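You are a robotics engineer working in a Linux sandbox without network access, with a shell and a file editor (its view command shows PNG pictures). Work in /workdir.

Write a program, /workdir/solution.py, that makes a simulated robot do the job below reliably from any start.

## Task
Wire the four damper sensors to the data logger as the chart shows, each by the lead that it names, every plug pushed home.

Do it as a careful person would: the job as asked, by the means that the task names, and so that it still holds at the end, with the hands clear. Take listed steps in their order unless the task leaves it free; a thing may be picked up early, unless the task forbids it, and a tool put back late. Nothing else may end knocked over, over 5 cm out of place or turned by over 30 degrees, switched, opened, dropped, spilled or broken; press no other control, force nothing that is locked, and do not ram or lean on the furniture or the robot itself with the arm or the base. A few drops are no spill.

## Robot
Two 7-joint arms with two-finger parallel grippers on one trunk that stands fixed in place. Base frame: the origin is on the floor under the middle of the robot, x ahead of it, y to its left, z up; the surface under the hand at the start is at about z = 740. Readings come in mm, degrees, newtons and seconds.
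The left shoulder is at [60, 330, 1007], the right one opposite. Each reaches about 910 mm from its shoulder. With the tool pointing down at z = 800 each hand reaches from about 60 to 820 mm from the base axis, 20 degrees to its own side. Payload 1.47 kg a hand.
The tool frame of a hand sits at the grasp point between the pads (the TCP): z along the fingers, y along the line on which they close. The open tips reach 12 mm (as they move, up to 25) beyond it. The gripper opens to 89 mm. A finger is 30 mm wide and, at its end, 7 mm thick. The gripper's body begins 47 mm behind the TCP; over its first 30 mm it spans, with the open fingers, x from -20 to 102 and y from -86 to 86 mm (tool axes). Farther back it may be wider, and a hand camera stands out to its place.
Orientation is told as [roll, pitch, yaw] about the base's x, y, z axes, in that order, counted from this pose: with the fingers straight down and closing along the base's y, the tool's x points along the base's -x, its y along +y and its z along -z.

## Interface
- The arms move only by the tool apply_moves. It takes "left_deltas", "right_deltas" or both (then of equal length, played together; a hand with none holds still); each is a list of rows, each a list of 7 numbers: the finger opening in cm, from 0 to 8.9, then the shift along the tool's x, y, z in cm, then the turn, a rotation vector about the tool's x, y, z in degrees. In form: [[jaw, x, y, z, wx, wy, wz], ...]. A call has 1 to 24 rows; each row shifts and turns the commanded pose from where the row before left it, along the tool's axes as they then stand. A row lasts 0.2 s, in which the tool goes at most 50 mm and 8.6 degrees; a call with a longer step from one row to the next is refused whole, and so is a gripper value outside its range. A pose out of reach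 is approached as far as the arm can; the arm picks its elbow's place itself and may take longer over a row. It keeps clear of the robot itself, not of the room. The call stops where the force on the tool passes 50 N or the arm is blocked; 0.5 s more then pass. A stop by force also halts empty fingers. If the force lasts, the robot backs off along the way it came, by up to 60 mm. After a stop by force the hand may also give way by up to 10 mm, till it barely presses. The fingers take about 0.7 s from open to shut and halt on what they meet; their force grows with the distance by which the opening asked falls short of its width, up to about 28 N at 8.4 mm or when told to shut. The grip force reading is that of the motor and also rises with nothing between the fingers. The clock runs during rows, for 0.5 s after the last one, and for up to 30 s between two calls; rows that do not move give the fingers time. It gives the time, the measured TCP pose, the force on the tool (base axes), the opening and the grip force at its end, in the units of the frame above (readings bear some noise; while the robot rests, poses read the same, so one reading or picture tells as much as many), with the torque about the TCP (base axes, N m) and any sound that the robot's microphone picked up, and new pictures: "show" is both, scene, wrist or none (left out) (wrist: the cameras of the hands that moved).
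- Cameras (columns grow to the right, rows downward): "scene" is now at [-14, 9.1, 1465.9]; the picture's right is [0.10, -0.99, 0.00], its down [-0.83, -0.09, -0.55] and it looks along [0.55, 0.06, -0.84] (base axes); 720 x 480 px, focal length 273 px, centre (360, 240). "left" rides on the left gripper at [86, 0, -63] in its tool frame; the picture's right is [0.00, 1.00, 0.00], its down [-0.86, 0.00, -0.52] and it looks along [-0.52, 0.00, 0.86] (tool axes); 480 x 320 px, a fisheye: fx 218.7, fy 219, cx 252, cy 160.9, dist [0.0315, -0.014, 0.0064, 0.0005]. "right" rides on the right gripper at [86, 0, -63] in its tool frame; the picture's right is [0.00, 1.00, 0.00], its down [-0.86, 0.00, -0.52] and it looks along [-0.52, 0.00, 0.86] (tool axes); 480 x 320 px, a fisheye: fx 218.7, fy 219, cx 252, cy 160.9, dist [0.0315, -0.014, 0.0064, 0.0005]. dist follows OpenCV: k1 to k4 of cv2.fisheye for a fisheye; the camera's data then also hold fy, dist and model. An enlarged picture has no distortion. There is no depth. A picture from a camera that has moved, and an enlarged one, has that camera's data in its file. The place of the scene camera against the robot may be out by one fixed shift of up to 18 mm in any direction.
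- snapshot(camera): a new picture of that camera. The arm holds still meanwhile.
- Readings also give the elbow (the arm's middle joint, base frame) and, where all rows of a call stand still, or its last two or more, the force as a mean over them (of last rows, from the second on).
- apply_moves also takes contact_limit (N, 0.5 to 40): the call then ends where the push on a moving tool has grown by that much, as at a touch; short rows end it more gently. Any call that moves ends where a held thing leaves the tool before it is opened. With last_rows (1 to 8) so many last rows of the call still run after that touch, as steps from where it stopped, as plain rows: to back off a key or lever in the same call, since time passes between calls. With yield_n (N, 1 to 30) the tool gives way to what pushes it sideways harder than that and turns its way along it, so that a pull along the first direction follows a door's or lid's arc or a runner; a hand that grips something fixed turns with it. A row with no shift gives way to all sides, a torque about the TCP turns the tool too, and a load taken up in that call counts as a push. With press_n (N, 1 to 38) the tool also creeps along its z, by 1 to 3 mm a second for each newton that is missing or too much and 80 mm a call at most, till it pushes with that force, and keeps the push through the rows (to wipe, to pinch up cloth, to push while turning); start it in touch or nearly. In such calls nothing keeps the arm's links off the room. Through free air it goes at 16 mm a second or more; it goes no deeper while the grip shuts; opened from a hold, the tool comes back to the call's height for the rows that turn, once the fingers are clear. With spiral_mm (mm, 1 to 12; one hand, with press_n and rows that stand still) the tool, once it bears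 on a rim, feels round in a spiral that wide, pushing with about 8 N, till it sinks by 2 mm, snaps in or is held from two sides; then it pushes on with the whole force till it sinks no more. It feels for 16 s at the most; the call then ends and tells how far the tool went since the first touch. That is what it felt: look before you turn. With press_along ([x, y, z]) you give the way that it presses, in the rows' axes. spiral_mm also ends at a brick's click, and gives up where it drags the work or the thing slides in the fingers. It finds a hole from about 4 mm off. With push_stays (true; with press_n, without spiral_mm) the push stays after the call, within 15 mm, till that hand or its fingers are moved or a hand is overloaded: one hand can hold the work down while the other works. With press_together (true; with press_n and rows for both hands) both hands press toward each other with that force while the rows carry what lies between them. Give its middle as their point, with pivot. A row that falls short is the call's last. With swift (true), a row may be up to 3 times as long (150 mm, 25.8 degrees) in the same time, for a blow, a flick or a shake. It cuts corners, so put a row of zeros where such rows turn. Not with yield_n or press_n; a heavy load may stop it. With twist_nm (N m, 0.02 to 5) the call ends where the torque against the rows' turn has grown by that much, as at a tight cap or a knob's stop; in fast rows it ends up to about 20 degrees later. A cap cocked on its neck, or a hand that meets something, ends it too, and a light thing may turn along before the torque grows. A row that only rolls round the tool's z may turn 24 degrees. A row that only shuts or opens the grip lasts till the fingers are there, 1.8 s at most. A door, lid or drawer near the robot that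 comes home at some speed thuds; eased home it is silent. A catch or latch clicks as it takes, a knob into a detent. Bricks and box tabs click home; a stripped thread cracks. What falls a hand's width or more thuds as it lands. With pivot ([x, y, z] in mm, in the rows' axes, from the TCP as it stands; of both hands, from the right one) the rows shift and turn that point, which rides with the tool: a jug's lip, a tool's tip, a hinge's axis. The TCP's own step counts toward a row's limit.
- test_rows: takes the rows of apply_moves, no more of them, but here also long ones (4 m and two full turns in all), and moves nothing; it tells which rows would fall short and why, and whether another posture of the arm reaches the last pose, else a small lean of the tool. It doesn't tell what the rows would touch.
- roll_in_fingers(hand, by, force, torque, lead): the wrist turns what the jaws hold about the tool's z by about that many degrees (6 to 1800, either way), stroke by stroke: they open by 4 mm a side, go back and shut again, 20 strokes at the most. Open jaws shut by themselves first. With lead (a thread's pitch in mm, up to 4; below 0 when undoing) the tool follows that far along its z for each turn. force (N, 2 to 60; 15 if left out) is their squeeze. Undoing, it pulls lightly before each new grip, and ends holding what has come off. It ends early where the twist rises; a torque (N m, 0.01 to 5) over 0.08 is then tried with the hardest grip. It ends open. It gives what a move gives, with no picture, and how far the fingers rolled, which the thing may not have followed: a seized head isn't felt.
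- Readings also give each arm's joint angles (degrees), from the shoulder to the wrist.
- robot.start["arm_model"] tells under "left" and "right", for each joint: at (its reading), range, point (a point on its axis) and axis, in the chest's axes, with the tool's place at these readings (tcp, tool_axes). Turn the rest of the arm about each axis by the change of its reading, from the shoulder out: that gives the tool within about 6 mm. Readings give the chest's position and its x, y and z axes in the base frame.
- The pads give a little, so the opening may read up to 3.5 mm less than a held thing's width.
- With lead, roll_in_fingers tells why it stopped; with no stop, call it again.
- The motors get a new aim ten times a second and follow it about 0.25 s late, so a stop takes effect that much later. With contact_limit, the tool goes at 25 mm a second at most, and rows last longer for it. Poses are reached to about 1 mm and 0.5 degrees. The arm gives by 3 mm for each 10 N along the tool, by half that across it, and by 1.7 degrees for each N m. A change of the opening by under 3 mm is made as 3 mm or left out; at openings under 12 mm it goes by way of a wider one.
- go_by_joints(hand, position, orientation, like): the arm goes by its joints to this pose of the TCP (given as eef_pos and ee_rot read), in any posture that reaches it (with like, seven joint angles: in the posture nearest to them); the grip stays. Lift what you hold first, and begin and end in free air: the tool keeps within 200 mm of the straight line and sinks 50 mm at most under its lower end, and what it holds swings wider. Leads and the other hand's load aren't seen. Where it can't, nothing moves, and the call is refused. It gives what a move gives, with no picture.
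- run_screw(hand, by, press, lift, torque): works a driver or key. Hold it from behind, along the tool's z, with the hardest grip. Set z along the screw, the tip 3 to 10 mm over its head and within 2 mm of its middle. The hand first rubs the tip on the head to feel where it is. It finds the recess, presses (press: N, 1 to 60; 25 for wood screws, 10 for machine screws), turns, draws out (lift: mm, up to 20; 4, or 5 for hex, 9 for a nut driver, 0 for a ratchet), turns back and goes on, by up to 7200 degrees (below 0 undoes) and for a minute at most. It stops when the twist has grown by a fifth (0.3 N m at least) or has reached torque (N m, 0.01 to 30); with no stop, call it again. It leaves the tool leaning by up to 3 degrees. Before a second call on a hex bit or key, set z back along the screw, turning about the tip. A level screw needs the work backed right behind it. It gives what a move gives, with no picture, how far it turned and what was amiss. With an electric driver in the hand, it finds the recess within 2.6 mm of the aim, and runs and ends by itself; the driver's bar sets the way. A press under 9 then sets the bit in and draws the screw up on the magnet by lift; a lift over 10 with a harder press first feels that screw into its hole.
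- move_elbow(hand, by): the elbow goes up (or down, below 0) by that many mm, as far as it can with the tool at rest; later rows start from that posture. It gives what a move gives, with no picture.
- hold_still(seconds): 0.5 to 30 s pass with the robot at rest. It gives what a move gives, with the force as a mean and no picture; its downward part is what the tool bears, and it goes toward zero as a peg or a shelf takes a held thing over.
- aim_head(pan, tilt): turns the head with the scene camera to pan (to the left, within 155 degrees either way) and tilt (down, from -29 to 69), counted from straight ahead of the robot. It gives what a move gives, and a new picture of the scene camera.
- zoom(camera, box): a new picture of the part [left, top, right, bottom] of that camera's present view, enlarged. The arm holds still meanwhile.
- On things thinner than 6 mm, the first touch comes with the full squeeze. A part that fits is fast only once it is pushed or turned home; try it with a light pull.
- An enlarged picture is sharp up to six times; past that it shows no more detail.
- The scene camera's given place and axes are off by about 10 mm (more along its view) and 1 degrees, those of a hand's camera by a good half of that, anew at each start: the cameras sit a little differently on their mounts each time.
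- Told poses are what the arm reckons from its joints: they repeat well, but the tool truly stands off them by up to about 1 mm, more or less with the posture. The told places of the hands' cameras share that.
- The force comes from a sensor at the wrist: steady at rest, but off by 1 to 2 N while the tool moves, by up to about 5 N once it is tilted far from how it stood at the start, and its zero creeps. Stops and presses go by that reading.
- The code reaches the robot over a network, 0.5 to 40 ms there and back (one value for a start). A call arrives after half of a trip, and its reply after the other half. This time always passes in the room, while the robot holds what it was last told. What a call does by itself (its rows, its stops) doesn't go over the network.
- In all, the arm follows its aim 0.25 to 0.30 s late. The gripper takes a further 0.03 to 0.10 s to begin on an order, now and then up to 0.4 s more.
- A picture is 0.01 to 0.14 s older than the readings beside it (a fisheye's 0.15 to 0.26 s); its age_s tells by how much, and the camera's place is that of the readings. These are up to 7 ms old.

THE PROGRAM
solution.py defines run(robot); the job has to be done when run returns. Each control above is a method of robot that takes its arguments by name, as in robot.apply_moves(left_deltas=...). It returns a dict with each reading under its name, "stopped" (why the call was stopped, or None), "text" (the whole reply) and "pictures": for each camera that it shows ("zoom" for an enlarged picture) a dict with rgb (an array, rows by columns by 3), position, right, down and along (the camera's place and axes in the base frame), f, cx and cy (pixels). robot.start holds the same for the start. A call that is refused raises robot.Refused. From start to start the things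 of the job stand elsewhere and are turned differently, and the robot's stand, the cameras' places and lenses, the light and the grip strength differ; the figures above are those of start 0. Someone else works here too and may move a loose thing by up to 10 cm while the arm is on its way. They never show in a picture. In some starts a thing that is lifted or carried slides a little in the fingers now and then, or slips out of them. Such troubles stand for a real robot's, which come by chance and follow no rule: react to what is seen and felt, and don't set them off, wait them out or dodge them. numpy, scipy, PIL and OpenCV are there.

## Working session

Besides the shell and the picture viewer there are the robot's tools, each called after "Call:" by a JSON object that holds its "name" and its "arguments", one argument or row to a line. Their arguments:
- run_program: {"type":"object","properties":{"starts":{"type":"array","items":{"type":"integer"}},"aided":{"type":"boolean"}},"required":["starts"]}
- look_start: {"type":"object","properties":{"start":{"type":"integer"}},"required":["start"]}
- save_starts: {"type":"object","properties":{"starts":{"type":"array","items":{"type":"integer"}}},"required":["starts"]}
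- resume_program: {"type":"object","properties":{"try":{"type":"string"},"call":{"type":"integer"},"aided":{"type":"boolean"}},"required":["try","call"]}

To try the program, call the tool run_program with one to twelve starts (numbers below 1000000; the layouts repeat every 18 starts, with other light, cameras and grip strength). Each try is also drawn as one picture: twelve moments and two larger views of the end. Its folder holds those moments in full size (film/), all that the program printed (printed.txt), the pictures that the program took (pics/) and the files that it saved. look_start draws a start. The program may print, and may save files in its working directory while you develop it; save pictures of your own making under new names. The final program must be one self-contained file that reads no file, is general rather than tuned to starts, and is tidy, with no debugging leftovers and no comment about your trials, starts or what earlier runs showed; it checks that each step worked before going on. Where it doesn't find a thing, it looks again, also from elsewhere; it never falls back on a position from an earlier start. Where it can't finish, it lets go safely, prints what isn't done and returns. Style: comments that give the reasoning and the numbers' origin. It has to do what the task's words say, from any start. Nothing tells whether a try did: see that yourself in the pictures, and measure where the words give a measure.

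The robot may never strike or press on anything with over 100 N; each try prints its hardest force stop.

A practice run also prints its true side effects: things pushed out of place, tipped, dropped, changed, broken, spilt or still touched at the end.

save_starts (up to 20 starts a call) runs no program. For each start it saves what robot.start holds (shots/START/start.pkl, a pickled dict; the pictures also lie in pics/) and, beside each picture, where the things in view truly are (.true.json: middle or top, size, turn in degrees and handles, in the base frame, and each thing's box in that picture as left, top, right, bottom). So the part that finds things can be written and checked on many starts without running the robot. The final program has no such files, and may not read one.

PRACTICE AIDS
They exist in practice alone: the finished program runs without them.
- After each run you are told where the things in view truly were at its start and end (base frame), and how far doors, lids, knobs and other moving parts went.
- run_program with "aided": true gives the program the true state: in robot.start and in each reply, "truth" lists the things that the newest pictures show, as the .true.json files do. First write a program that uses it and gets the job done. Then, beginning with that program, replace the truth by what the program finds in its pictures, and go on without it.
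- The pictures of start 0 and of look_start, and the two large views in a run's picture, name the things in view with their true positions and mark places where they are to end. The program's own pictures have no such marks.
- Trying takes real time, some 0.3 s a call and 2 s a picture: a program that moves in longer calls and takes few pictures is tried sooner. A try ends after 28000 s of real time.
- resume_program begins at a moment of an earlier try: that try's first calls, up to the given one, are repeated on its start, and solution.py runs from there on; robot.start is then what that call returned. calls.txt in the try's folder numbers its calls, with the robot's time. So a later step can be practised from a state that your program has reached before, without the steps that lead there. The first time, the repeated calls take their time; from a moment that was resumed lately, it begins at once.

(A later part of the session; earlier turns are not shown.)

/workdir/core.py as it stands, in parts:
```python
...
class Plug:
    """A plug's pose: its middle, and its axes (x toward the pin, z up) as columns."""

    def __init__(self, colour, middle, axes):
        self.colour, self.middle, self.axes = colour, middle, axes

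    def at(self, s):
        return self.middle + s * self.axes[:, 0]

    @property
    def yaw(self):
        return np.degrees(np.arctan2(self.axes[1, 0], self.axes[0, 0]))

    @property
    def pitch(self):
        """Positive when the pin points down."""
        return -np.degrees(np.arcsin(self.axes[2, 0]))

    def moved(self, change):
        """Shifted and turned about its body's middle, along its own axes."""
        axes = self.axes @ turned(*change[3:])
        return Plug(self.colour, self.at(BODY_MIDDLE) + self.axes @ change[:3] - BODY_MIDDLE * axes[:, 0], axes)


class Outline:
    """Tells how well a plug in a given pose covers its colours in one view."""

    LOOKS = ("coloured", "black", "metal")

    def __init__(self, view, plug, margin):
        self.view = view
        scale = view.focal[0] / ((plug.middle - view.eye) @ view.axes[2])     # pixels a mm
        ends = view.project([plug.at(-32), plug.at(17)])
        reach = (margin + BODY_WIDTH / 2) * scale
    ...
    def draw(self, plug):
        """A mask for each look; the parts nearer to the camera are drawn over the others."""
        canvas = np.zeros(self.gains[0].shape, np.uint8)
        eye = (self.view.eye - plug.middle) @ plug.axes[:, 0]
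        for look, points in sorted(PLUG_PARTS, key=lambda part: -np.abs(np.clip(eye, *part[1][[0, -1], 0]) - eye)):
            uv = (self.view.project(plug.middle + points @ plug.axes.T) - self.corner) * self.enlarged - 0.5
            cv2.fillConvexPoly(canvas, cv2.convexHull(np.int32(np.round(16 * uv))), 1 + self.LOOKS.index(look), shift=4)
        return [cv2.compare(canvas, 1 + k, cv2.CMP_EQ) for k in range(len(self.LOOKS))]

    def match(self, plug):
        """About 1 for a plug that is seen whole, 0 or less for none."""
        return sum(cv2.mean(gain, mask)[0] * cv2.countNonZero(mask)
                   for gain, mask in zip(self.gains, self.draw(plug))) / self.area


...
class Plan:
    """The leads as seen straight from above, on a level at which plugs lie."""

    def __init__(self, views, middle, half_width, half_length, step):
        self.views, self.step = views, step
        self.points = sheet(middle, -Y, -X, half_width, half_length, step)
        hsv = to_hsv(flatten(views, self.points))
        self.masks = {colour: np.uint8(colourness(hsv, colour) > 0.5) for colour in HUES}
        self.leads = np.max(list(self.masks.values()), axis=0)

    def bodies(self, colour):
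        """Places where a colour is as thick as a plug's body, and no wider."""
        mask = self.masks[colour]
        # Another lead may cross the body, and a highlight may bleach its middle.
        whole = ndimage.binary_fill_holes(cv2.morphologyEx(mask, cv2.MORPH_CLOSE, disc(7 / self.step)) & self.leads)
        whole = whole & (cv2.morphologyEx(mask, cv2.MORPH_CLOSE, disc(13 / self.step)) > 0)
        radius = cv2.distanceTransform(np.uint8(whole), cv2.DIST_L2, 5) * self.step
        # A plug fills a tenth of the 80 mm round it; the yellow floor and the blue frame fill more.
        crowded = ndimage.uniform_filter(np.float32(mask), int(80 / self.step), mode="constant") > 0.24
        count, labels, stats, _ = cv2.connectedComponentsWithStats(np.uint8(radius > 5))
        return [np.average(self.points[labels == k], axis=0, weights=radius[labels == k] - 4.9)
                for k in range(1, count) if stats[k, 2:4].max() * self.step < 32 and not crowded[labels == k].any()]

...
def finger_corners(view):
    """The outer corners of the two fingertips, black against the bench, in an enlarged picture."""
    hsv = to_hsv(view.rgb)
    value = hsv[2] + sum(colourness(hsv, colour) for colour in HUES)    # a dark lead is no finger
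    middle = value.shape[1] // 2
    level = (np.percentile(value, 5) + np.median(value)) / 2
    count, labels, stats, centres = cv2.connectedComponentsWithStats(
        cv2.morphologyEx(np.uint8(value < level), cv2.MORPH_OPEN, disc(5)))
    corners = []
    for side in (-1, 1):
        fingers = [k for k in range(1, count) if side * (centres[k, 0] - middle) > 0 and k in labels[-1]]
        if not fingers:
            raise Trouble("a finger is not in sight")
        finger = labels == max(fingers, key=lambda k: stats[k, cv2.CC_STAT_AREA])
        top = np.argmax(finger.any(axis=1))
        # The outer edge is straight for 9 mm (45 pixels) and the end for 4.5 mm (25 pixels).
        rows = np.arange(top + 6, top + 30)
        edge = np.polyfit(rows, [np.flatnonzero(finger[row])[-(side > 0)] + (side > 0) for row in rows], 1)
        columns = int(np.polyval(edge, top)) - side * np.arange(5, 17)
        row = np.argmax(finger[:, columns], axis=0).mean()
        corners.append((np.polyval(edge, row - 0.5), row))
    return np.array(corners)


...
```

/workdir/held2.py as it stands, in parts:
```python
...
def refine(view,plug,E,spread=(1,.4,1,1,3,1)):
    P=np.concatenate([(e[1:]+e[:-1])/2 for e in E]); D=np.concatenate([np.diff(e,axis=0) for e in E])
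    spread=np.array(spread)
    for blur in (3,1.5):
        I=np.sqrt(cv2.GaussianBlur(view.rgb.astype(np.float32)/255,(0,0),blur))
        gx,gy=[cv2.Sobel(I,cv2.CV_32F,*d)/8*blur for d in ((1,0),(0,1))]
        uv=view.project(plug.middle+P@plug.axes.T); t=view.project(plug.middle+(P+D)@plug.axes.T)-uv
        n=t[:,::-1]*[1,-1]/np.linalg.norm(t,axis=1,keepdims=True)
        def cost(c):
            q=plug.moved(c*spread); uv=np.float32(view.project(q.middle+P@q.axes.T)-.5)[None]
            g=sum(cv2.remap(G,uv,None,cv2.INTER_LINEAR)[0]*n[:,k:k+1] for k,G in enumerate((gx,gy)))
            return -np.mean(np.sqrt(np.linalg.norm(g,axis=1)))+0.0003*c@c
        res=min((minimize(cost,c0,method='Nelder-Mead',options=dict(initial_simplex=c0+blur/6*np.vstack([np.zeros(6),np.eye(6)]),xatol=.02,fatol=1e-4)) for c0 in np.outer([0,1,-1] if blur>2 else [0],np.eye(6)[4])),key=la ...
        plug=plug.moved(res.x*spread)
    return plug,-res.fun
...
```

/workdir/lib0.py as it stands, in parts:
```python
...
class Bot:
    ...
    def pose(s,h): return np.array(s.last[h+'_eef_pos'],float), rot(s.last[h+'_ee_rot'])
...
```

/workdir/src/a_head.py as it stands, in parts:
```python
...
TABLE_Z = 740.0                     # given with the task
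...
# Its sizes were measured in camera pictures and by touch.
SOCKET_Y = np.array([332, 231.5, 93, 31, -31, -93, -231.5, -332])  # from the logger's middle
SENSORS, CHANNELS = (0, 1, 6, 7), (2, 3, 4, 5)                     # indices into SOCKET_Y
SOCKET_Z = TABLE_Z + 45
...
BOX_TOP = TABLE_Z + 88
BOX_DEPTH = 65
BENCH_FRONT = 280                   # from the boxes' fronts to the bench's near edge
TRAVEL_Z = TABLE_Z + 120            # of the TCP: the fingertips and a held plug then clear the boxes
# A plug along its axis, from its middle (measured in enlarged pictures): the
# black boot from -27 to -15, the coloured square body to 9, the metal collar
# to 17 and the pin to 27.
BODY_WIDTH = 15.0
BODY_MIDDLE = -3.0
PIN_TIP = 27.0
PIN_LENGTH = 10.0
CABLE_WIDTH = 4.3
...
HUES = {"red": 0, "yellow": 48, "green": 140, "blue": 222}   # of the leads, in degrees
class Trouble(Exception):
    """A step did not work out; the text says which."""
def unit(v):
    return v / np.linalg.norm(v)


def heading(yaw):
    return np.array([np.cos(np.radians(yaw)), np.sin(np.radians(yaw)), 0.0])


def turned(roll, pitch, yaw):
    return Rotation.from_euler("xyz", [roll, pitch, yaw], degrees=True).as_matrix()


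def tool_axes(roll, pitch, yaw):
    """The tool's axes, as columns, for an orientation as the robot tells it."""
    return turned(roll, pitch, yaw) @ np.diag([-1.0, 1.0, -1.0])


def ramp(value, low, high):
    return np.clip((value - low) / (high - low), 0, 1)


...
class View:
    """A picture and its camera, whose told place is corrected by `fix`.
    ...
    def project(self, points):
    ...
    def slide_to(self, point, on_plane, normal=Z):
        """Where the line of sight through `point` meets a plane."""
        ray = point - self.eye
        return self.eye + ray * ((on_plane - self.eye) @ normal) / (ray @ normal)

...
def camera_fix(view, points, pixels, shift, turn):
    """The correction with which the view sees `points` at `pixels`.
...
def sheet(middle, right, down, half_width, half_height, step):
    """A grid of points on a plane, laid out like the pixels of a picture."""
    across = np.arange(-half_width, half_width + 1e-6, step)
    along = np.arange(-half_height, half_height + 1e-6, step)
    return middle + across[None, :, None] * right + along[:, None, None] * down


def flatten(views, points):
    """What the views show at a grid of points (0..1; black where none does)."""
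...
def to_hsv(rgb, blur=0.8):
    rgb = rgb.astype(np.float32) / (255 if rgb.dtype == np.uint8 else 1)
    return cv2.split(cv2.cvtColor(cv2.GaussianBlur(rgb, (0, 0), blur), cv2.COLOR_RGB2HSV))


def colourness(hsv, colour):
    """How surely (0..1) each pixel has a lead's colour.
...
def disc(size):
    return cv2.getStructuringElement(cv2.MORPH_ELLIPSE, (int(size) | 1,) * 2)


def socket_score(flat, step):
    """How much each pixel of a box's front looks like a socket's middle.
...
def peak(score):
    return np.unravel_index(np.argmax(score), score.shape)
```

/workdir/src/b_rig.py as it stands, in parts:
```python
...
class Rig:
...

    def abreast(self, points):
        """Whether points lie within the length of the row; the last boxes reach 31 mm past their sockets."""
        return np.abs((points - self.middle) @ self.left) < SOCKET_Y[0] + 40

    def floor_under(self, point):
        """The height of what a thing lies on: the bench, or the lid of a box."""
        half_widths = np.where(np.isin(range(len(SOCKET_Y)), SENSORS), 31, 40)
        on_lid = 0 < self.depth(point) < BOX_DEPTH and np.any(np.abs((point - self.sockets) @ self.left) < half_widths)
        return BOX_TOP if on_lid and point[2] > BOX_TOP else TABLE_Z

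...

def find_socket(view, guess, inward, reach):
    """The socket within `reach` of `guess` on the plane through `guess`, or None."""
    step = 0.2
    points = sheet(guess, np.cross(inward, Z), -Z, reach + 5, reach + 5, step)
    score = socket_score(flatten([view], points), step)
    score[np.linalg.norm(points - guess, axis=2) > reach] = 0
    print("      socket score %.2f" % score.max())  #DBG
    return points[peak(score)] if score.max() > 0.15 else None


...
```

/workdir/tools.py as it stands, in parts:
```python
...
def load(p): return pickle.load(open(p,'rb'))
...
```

```bash
cd /workdir && python3 - <<'EOF'
import re
def sub(path, old, new, count=1):
    s=open(path).read()
    assert old in s, (path, old[:60])
    open(path,'w').write(s.replace(old,new,count))

sub('src/a_head.py','np.array([332, 231.5, 93, 31, -31, -93, -231.5, -332])  #','np.array([330, 230, 93, 31, -31, -93, -230, -330])      #')
sub('src/a_head.py','BENCH_FRONT = 280 ','BENCH_FRONT = 275 ')

sub('src/b_rig.py','''    def abreast(self, points):
        """Whether points lie within the length of the row; the last boxes reach 31 mm past their sockets."""
        return np.abs((points - self.middle) @ self.left) < SOCKET_Y[0] + 40
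''','''    def intrusion(self, points, plugged):
        """How far points reach into the rig, with plugs in the given sockets (below 0: how far they stay off)."""
        points = points[points[:, 2] < BOX_TOP + 1]
        across = (points - self.middle) @ self.left
        # The last boxes end 31 mm past their sockets; the frame beyond them stands farther back.
        depth = self.depth(points) - 50 * (np.abs(across) > SOCKET_Y[0] + 45)
        # A plug sticks out of its socket by 44 mm.
        at_plug = (np.abs(across[:, None] - SOCKET_Y[list(plugged)]) < 22).any(axis=1) & (points[:, 2] < SOCKET_Z + 12)
        return (depth + 46 * at_plug).max(initial=-np.inf)
''')
sub('src/b_rig.py','''def find_socket(view, guess, inward, reach):
    """The socket within `reach` of `guess` on the plane through `guess`, or None."""
    step = 0.2
    points = sheet(guess, np.cross(inward, Z), -Z, reach + 5, reach + 5, step)
    score = socket_score(flatten([view], points), step)
    score[np.linalg.norm(points - guess, axis=2) > reach] = 0
    print("      socket score %.2f" % score.max())  #DBG
    return points[peak(score)] if score.max() > 0.15 else None
''','''def find_socket(view, guesses, inward, reach):
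    """The best socket within `reach` of a guess, on the upright plane through that guess, or None."""
    step, best = 0.2, (0.15, None)          # a socket scores 0.4 to 1, anything else under 0.1
    for guess in guesses:
        points = sheet(guess, np.cross(inward, Z), -Z, reach + 5, reach + 5, step)
        score = socket_score(flatten([view], points), step)
        score[np.linalg.norm(points - guess, axis=2) > reach] = 0
        if score.max() > best[0]:
            best = (score.max(), points[peak(score)])
    self_score[0] = best[0]  #DBG
    return best[1]
self_score = [0]  #DBG
''')
EOF
cat > src/c_plug.py <<'EOF'


# --------------------------------------------------------------------- plugs

def arc(s, radius, half_angle, count):
    """Points on a circle round a plug's axis, to both sides of its top."""
    angles = np.radians(np.linspace(-half_angle, half_angle, count))
    return np.column_stack([np.full(count, s), radius * np.sin(angles), radius * np.cos(angles)])


def square(s, half_width, half_height):
    return np.array([(s, a * half_width, b * half_height) for a in (-1, 1) for b in (-1, 1)])


# The convex parts of a plug, each with what it looks like.  The body's edges are bevelled by 2.5 mm.
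PLUG_PARTS = [(look, np.vstack(sections)) for look, *sections in (
    ("coloured", arc(-32, CABLE_WIDTH / 2, 180, 21), arc(-27, CABLE_WIDTH / 2, 180, 21)),
    ("black", arc(-27, 3.0, 180, 21), arc(-15, 4.9, 180, 21)),
    ("coloured", square(-15, 5, 5), *(square(s, *size) for s in (-12.5, 6.5) for size in ((7.5, 5), (5, 7.5))),
     square(9, 5, 5)),
    ("metal", arc(9, 6.5, 180, 21), arc(17, 6.5, 180, 21)))]

# The sharp edges that a hand's camera sees of the plug in its fingers.
PLUG_EDGES = [arc(-27, CABLE_WIDTH / 2, 70, 5), arc(-15, 4.9, 80, 9), arc(9.3, 6.5, 28, 7), arc(17, 6.5, 70, 7),
              *(np.linspace((s, -4.5, z), (s, 4.5, z), 7) for s, z in ((-15, 5), (-12.5, 7.5), (6.5, 7.5))),
              *(np.linspace(first, last, count) * [1, side, 1] for side in (-1, 1) for first, last, count in (
                  ((-27, 3, 0), (-15, 4.9, 0), 7), ((-15, 5, 5), (-12.5, 5, 7.5), 3), ((-15, 5, -5), (-12.5, 7.5, -5), 3),
                  ((-12.5, 7.5, 5), (6.5, 7.5, 5), 7), ((-12.5, 5, 7.5), (6.5, 5, 7.5), 7), ((6.5, 5, 7.5), (6.5, 7.5, 5), 4)))]


class Plug:
    """A plug's pose: its middle, and its axes (x toward the pin, z up) as columns."""

    def __init__(self, colour, middle, axes):
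        self.colour, self.middle, self.axes = colour, middle, axes

    def at(self, s):
        return self.middle + s * self.axes[:, 0]

    def placed(self, points):
        return self.middle + points @ self.axes.T

    @property
    def yaw(self):
        return np.degrees(np.arctan2(self.axes[1, 0], self.axes[0, 0]))

    @property
    def pitch(self):
        """Positive when the pin points down."""
        return -np.degrees(np.arcsin(self.axes[2, 0]))

    def moved(self, change):
        """Shifted and turned about its body's middle, along its own axes."""
        axes = self.axes @ turned(*change[3:])
        return Plug(self.colour, self.at(BODY_MIDDLE) + self.axes @ change[:3] - BODY_MIDDLE * axes[:, 0], axes)


class Outline:
    """Tells how well a plug in a given pose covers its colours in one view."""

    LOOKS = ("coloured", "black", "metal")

    def __init__(self, view, plug, margin):
        self.view = view
        scale = view.focal[0] / ((plug.middle - view.eye) @ view.axes[2])     # pixels a mm
        ends = view.project([plug.at(-32), plug.at(17)])
        reach = (margin + BODY_WIDTH / 2) * scale
        size = np.array(view.rgb.shape[1::-1])
        self.corner = np.clip(ends.min(axis=0) - reach, 0, size - 2).astype(int)
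        right, bottom = np.clip(ends.max(axis=0) + reach, self.corner + 2, size).astype(int)
        self.enlarged = int(np.ceil(3.5 / scale))       # the outline is drawn to 0.3 mm or better
        hsv = to_hsv(cv2.resize(view.rgb[self.corner[1]:bottom, self.corner[0]:right], None,
                                fx=self.enlarged, fy=self.enlarged))
        coloured = colourness(hsv, plug.colour)
        # Another lead may lie over the plug, so its colour counts neither for nor against.
        self.foreign = np.max([colourness(hsv, colour) for colour in HUES if colour != plug.colour], axis=0)
        black = ramp(hsv[2], 0.34, 0.22) * (1 - coloured)
        self.gains = [gain * (1 - self.foreign) for gain in (2 * coloured - 1, black - 0.5 - coloured / 2, -coloured / 2)]
        self.area = max(cv2.countNonZero(self.draw(plug)[0]), 300 * (scale * self.enlarged) ** 2)

    def draw(self, plug):
        """A mask for each look; the parts nearer to the camera are drawn over the others."""
        canvas = np.zeros(self.foreign.shape, np.uint8)
        eye = (self.view.eye - plug.middle) @ plug.axes[:, 0]
        for look, points in sorted(PLUG_PARTS, key=lambda part: -abs(min(max(eye, part[1][0, 0]), part[1][-1, 0]) - eye)):
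            uv = (self.view.project(plug.placed(points)) - self.corner) * self.enlarged - 0.5
            cv2.fillConvexPoly(canvas, cv2.convexHull(np.int32(16 * uv + 0.5)), 1 + self.LOOKS.index(look), shift=4)
        return [cv2.compare(canvas, 1 + k, cv2.CMP_EQ) for k in range(len(self.LOOKS))]

    def match(self, plug):
        """About 1 for a plug that is seen whole, 0 or less for none."""
        return sum(cv2.mean(gain, mask)[0] * cv2.countNonZero(mask)
                   for gain, mask in zip(self.gains, self.draw(plug))) / self.area

    def covered(self, plug):
        """The share of the plug that other leads hide."""
        return cv2.mean(self.foreign, np.max(self.draw(plug), axis=0))[0]


def descend(cost, start, stride, most=200):
    """A simplex search over the six numbers of a pose."""
    return minimize(cost, start, method="Nelder-Mead", options=dict(
        initial_simplex=start + stride * np.vstack([np.zeros(6), np.eye(6)]), xatol=0.02, fatol=2e-4, maxfev=most))


def fit_plug(views, plug, spread, strides=(0.6, 0.25, 0.1)):
    """The pose that matches the views' colours best, and how well.

    `spread` tells how far the true pose may be from `plug`: along its x, y
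    and z and about them.  A slight pull toward `plug` settles what the
    pictures leave open.
    """
    spread = np.array(spread, float)
    outlines = [Outline(view, plug, 6 + 1.5 * spread[:3].max()) for view in views]

    def cost(change):
        moved = plug.moved(change * spread)
        return 0.002 * change @ change - np.mean([outline.match(moved) for outline in outlines])

    change = np.zeros(6)
    for stride in strides:                  # the simplex is renewed, as it stalls in long valleys
        result = descend(cost, change, stride)
        change = result.x
    return plug.moved(change * spread), -result.fun


def fit_edges(view, plug):
    """Lay a held plug's edges on those in the picture.

    The pads and the collar mirror the body's colour, which misleads the fit by
    colours by up to 4 degrees, 2 mm at the pin's tip; the edges stay true.
    """
    middles = np.vstack([(edge[1:] + edge[:-1]) / 2 for edge in PLUG_EDGES])
    ways = np.vstack([np.diff(edge, axis=0) for edge in PLUG_EDGES])
    spread = np.array([1, 0.4, 1, 3, 3, 1])
    for blur, starts in ((3, np.vstack([np.zeros(6), np.eye(6)[3:5], -np.eye(6)[3:5]])), (1.5, [np.zeros(6)])):
        picture = np.sqrt(cv2.GaussianBlur(np.float32(view.rgb) / 255, (0, 0), blur))   # the root lifts the shade
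        slopes = [cv2.Sobel(picture, cv2.CV_32F, *way) * blur / 8 for way in ((1, 0), (0, 1))]
        along = view.project(plug.placed(middles + ways)) - view.project(plug.placed(middles))
        normals = along[:, ::-1] * [1, -1] / np.linalg.norm(along, axis=1, keepdims=True)

        def cost(change):
            uv = np.float32(view.project(plug.moved(change * spread).placed(middles)) - 0.5)[None]
            step = sum(cv2.remap(slope, uv, None, cv2.INTER_LINEAR)[0] * normals[:, k:k + 1]
                       for k, slope in enumerate(slopes))
            return 0.0003 * change @ change - np.mean(np.sqrt(np.linalg.norm(step, axis=1)))

        best = min((descend(cost, start, blur / 6, 400) for start in starts), key=lambda result: result.fun)
        plug = plug.moved(best.x * spread)
    return plug


class Plan:
    """The leads as seen straight from above, on a level at which plugs lie."""

    def __init__(self, views, middle, half_width, half_length, step):
        self.views, self.step = views, step
        self.points = sheet(middle, -Y, -X, half_width, half_length, step)
        hsv = to_hsv(flatten(views, self.points))
        self.masks = {colour: np.uint8(colourness(hsv, colour) > 0.5) for colour in HUES}
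        self.leads = np.max(list(self.masks.values()), axis=0)

    def view_of(self, place):
        return max(self.views, key=lambda view: unit(place - view.eye) @ unit(view.sight))

    def bodies(self, colour):
        """Places where a colour is as thick as a plug's body, and no wider."""
        mask = self.masks[colour]
        # Another lead may lie over the body, and a highlight may bleach its middle.
        whole = cv2.morphologyEx(mask, cv2.MORPH_CLOSE, disc(7 / self.step))
        whole = whole | cv2.dilate(mask, disc(9 / self.step)) * (self.leads > mask)
        whole = ndimage.binary_fill_holes(whole & self.leads) & (cv2.dilate(mask, disc(11 / self.step)) > 0)
        radius = cv2.distanceTransform(np.uint8(whole), cv2.DIST_L2, 5) * self.step
        share = cv2.blur(np.float32(mask), (int(13 / self.step),) * 2)
        # A plug fills a tenth of the 80 mm round it; the yellow floor and the blue frame fill more.
        crowded = ndimage.uniform_filter(np.float32(mask), int(80 / self.step), mode="constant") > 0.24
        count, labels, stats, _ = cv2.connectedComponentsWithStats(np.uint8((radius > 5) & (share > 0.45)))
        return [np.average(self.points[labels == k], axis=0, weights=radius[labels == k] - 4.9)
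                for k in range(1, count) if stats[k, 2:4].max() * self.step < 36 and not crowded[labels == k].any()]

    def plugs(self, rig, colours=HUES):
        """The loose plugs in sight, best match first."""
        found = []
        for colour in colours:
            for place in self.bodies(colour):
                view = self.view_of(place)
                in_front = view.slide_to(place, rig.middle) + (PIN_TIP - PIN_LENGTH - BODY_MIDDLE) * rig.inward
                if np.linalg.norm(rig.sockets - in_front, axis=1).min() < 9:
                    continue                # this one is in a socket
                on_lid = view.slide_to(place, (BOX_TOP + BODY_WIDTH / 2) * Z)
                if rig.floor_under(on_lid) == BOX_TOP:
                    place = on_lid
                if not 5 - BENCH_FRONT < rig.depth(place) < BOX_DEPTH:
                    continue
                around = [Plug(colour, place - BODY_MIDDLE * heading(yaw), turned(0, 0, yaw))
                          for yaw in range(0, 360, 15)]
                outline = Outline(view, around[0], 35)
                found.append(fit_plug([view], max(around, key=outline.match), (3, 3, 1, 3, 3, 10), [0.6]))
        print("      seen", [(p.colour[0], round(float(m), 2)) for p, m in found])  #DBG
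        return [plug for plug, match in sorted(found, key=lambda pair: -pair[1]) if match > 0.45]


def finger_corners(views):
    """The outer corners of the two fingertips, in like views against different backgrounds.

    Only the fingers are dark in all of them, whatever leads and shadows lie behind.
    """
    value = np.max([to_hsv(view.rgb)[2] / np.percentile(view.rgb, 75) for view in views], axis=0)
    middle = value.shape[1] // 2
    level = (np.percentile(value, 5) + np.median(value)) / 2
    count, labels, stats, centres = cv2.connectedComponentsWithStats(
        cv2.morphologyEx(np.uint8(value < level), cv2.MORPH_OPEN, disc(5)))
    corners = []
    for side in (-1, 1):
        fingers = [k for k in range(1, count) if side * (centres[k, 0] - middle) > 0 and k in labels[-1]]
        if not fingers:
            raise Trouble("a finger is not in sight")
        finger = labels == max(fingers, key=lambda k: stats[k, cv2.CC_STAT_AREA])
        top = np.argmax(finger.any(axis=1))
        # The outer edge is straight for 9 mm (45 pixels) and the end for 4.5 mm (25 pixels).
        rows = np.arange(top + 6, top + 30)
        edge = np.polyfit(rows, [np.flatnonzero(finger[row])[-(side > 0)] + (side > 0) for row in rows], 1)
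        columns = int(np.polyval(edge, top)) - side * np.arange(5, 17)
        row = np.argmax(finger[:, columns], axis=0).mean()
        corners.append((np.polyval(edge, row - 0.5), row))
    return np.array(corners)
EOF
cat > src/d_hand.py <<'EOF'


# --------------------------------------------------------------------- hands

TIP = 25.0                  # the fingertips reach this far past the TCP at the openings used here
FINGER_HALF_WIDTH, FINGER_THICKNESS = 15.0, 7.0                   # given with the task
# At an opening of 60 the tips' outer corners toward the camera (tool axes, as measured).
SPREAD_JAW, SPREAD_CORNER = 60.0, np.array([15.0, 38.0, 20.8])
WIDE_JAW = 26.0             # leaves 5 mm to each side of a plug
NARROW_JAW = 19.5           # leaves too little for a cable to get between a finger and the plug


class Link:
    """The robot and its latest readings."""

    def __init__(self, robot):
        self.robot, self.now = robot, robot.start

    def call(self, control, **arguments):
        try:
            reply = getattr(self.robot, control)(**arguments)
        except self.robot.Refused as refusal:
            raise Trouble(f"{control} was refused: {refusal}")
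        if "left_eef_pos" in reply:
            self.now = reply
        self.truth = reply.get("truth") or getattr(self, "truth", [])  #DBG
        self.count = getattr(self, "count", 0) + 1  #DBG
        return reply

    def zoom(self, camera, box):
        return self.call("zoom", camera=camera, box=box)["pictures"]["zoom"]


class Hand:
    """One arm with its gripper and camera.  A pose is a position and (roll, pitch, yaw)."""

    def __init__(self, link, side):
        self.link, self.side = link, side
        self.outward = 1 if side == "left" else -1
        self.jaw = float(np.clip(self.read("gripper_width"), 0, 89))
        self.fix = np.zeros(6)
        self.load = None                # the plug last taken, in the tool's axes
        picture = link.call("snapshot", camera=side)["pictures"][side]
        self.lens = dict(picture, position=(picture["position"] - self.position) @ self.axes,
                         **{way: picture[way] @ self.axes for way in ("right", "down", "along")})

    def read(self, name):
        return np.array(self.link.now[f"{self.side}_{name}"], float)

    @property
    def position(self):
        return self.read("eef_pos")

    @property
    def axes(self):
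        return tool_axes(*self.read("ee_rot"))

    @property
    def angles(self):
        roll, pitch, yaw = self.read("ee_rot")
        return np.array([roll, pitch, self.unwound(yaw)])

    def unwound(self, yaw):
        """A yaw in the wrist's range: its last joint ends a little inward of straight ahead."""
        return self.outward * ((self.outward * yaw + 45) % 360 - 45)

    @property
    def holding(self):
        return self.jaw == 0 and self.read("gripper_width") > BODY_WIDTH - 3

    @property
    def plug(self):
        """Where the held plug is now."""
        return Plug(self.load.colour, self.position + self.axes @ self.load.middle, self.axes @ self.load.axes)

    @plug.setter
    def plug(self, plug):
        self.load = Plug(plug.colour, (plug.middle - self.position) @ self.axes, self.axes.T @ plug.axes)

    def for_tip(self, place, angles):
        """The pose that brings the held plug's tip to a place."""
        return place - tool_axes(*angles) @ self.load.at(PIN_TIP), angles

    @property
    def camera(self):
        """The hand camera as it stands now, to aim a zoom with."""
        return View(dict(self.lens, position=self.position + self.axes @ self.lens["position"],
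                         **{way: self.axes @ self.lens[way] for way in ("right", "down", "along")}),
                    self.fix, self.axes)

    def look(self, point, half_width):
        return View(self.link.zoom(self.side, self.camera.box(point, half_width)), self.fix, self.axes)

    def row(self, shift=(0, 0, 0), turn=(0, 0, 0)):
        return [float(value) for value in (self.jaw / 10, *np.divide(shift, 10), *turn)]

    def rows(self, poses, pace, turn_pace=8, start=None):
        """Rows along straight lines through the poses, of at most `pace` mm each."""
        rows, (position, angles) = [], start or (self.position, self.angles)
        for goal, (roll, pitch, yaw) in poses:
            way, turn = goal - position, np.array([roll, pitch, self.unwound(yaw)]) - angles
            count = int(np.ceil(max(np.linalg.norm(way) / pace, np.linalg.norm(turn) / turn_pace, 1)))
            for k in range(count):
                before, after = (tool_axes(*(angles + turn * j / count)) for j in (k, k + 1))
                rows.append(self.row(way / count @ before, Rotation.from_matrix(before.T @ after).as_rotvec(degrees=True)))
            position, angles = goal, angles + turn
        return rows

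    def play(self, rows, **options):
        for first in range(0, len(rows), 24):
            reply = self.link.call("apply_moves", **{f"{self.side}_deltas": rows[first:first + 24]}, **options)
            if reply["stopped"]:
                break
        return reply

    def reaches(self, *poses):
        reply = self.link.call("test_rows", **{f"{self.side}_deltas": self.rows(poses, 300, 45)[:24]})
        if "every row is in reach" not in reply["text"]: print("      reach", self.side, reply["text"][:200])  #DBG
        return "every row is in reach" in reply["text"]

    def move(self, *poses, pace=45, within=3.0):
        """Through free air.  A still row lets the arm come to rest before a picture."""
        for _ in range(2):
            reply = self.play(self.rows(poses, pace) + [self.row()])
            if reply["stopped"]:
                raise Trouble(f"the {self.side} hand was stopped: {reply['stopped']}")
            poses = poses[-1:]
            goal, angles = poses[0]
            miss = np.linalg.norm(self.position - goal)
            twist = Rotation.from_matrix(self.axes.T @ tool_axes(*angles)).magnitude()
            if miss < within and twist < np.radians(2):
                return
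            if miss > 2: print("      miss %.1f twist %.1f" % (miss, np.degrees(twist)))  #DBG
        if miss > max(within, 4) or twist > np.radians(4):
            raise Trouble(f"the {self.side} hand does not reach {goal.round()}")

    def feel(self, *poses, pace=4.0, limit=3.0):
        """Slowly through the poses; tells whether something was met.

        3 N is the least that stands clear of the force sensor's error in motion.
        """
        return bool(self.play(self.rows(poses, pace), contact_limit=limit)["stopped"])

    def shift(self, way):
        """A step from the commanded pose, which under load is not the measured one."""
        count = int(np.ceil(max(np.linalg.norm(way) / 8, 1)))
        self.play([self.row(way / count @ self.axes)] * count)

    def grip(self, jaw):
        """Drive the fingers to an opening, and tell where they halt."""
        self.jaw = jaw
        self.play([self.row()])
        return float(self.read("gripper_width"))

    def rise(self, height=TRAVEL_Z):
        """The pose straight up from here, if the hand is lower than that."""
        return [(np.append(self.position[:2], height), self.angles)] * int(self.position[2] < height - 10)

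    def park(self):
        """High and to the side, where the scene camera sees past the arm."""
        self.move(*self.rise(), (np.array([250, 420 * self.outward, TABLE_Z + 310]), (0, 0, 45 * self.outward)), within=10)

    def calibrate(self, places):
        """Correct the camera's told place, off by some 6 mm, by where it sees the fingertips."""
        self.jaw, self.fix, box, views = SPREAD_JAW, np.zeros(6), None, []
        for place in places:
            self.move((place, (0, 0, 0)))
            corner = SPREAD_CORNER + (self.read("gripper_width") - SPREAD_JAW) / 2 * Y
            corners = self.position + np.array([corner * [1, -1, 1], corner]) @ self.axes.T
            box = box or self.camera.box(corners.mean(axis=0), 52)
            views.append(View(self.link.zoom(self.side, box), self.fix, self.axes))
        self.fix = camera_fix(views[-1], corners, finger_corners(views), 6, 0.6)
        print("   ", self.side, "fix", self.fix.round(2))  #DBG


def gripper_outline(jaw):
    """Corners of the gripper's lowest 100 mm in the tool's axes, measured from its silhouette."""
    levels = ((FINGER_HALF_WIDTH, jaw / 2 + FINGER_THICKNESS, TIP),      # tips
              (FINGER_HALF_WIDTH, jaw / 2 + 14, TIP - 9),                # fingers
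              (FINGER_HALF_WIDTH, jaw / 2 + 14, TIP - 45),               # their joints
              (20, jaw / 2 + 51, TIP - 70))                              # linkage
    points = [(a * x, b * y, z) for x, y, z in levels for a in (-1, 1) for b in (-1, 0, 1)]
    return np.array(points + [(102, y, TIP - 72) for y in (-30, 30)])   # the camera's bracket
EOF
```

```text
(no output)
```

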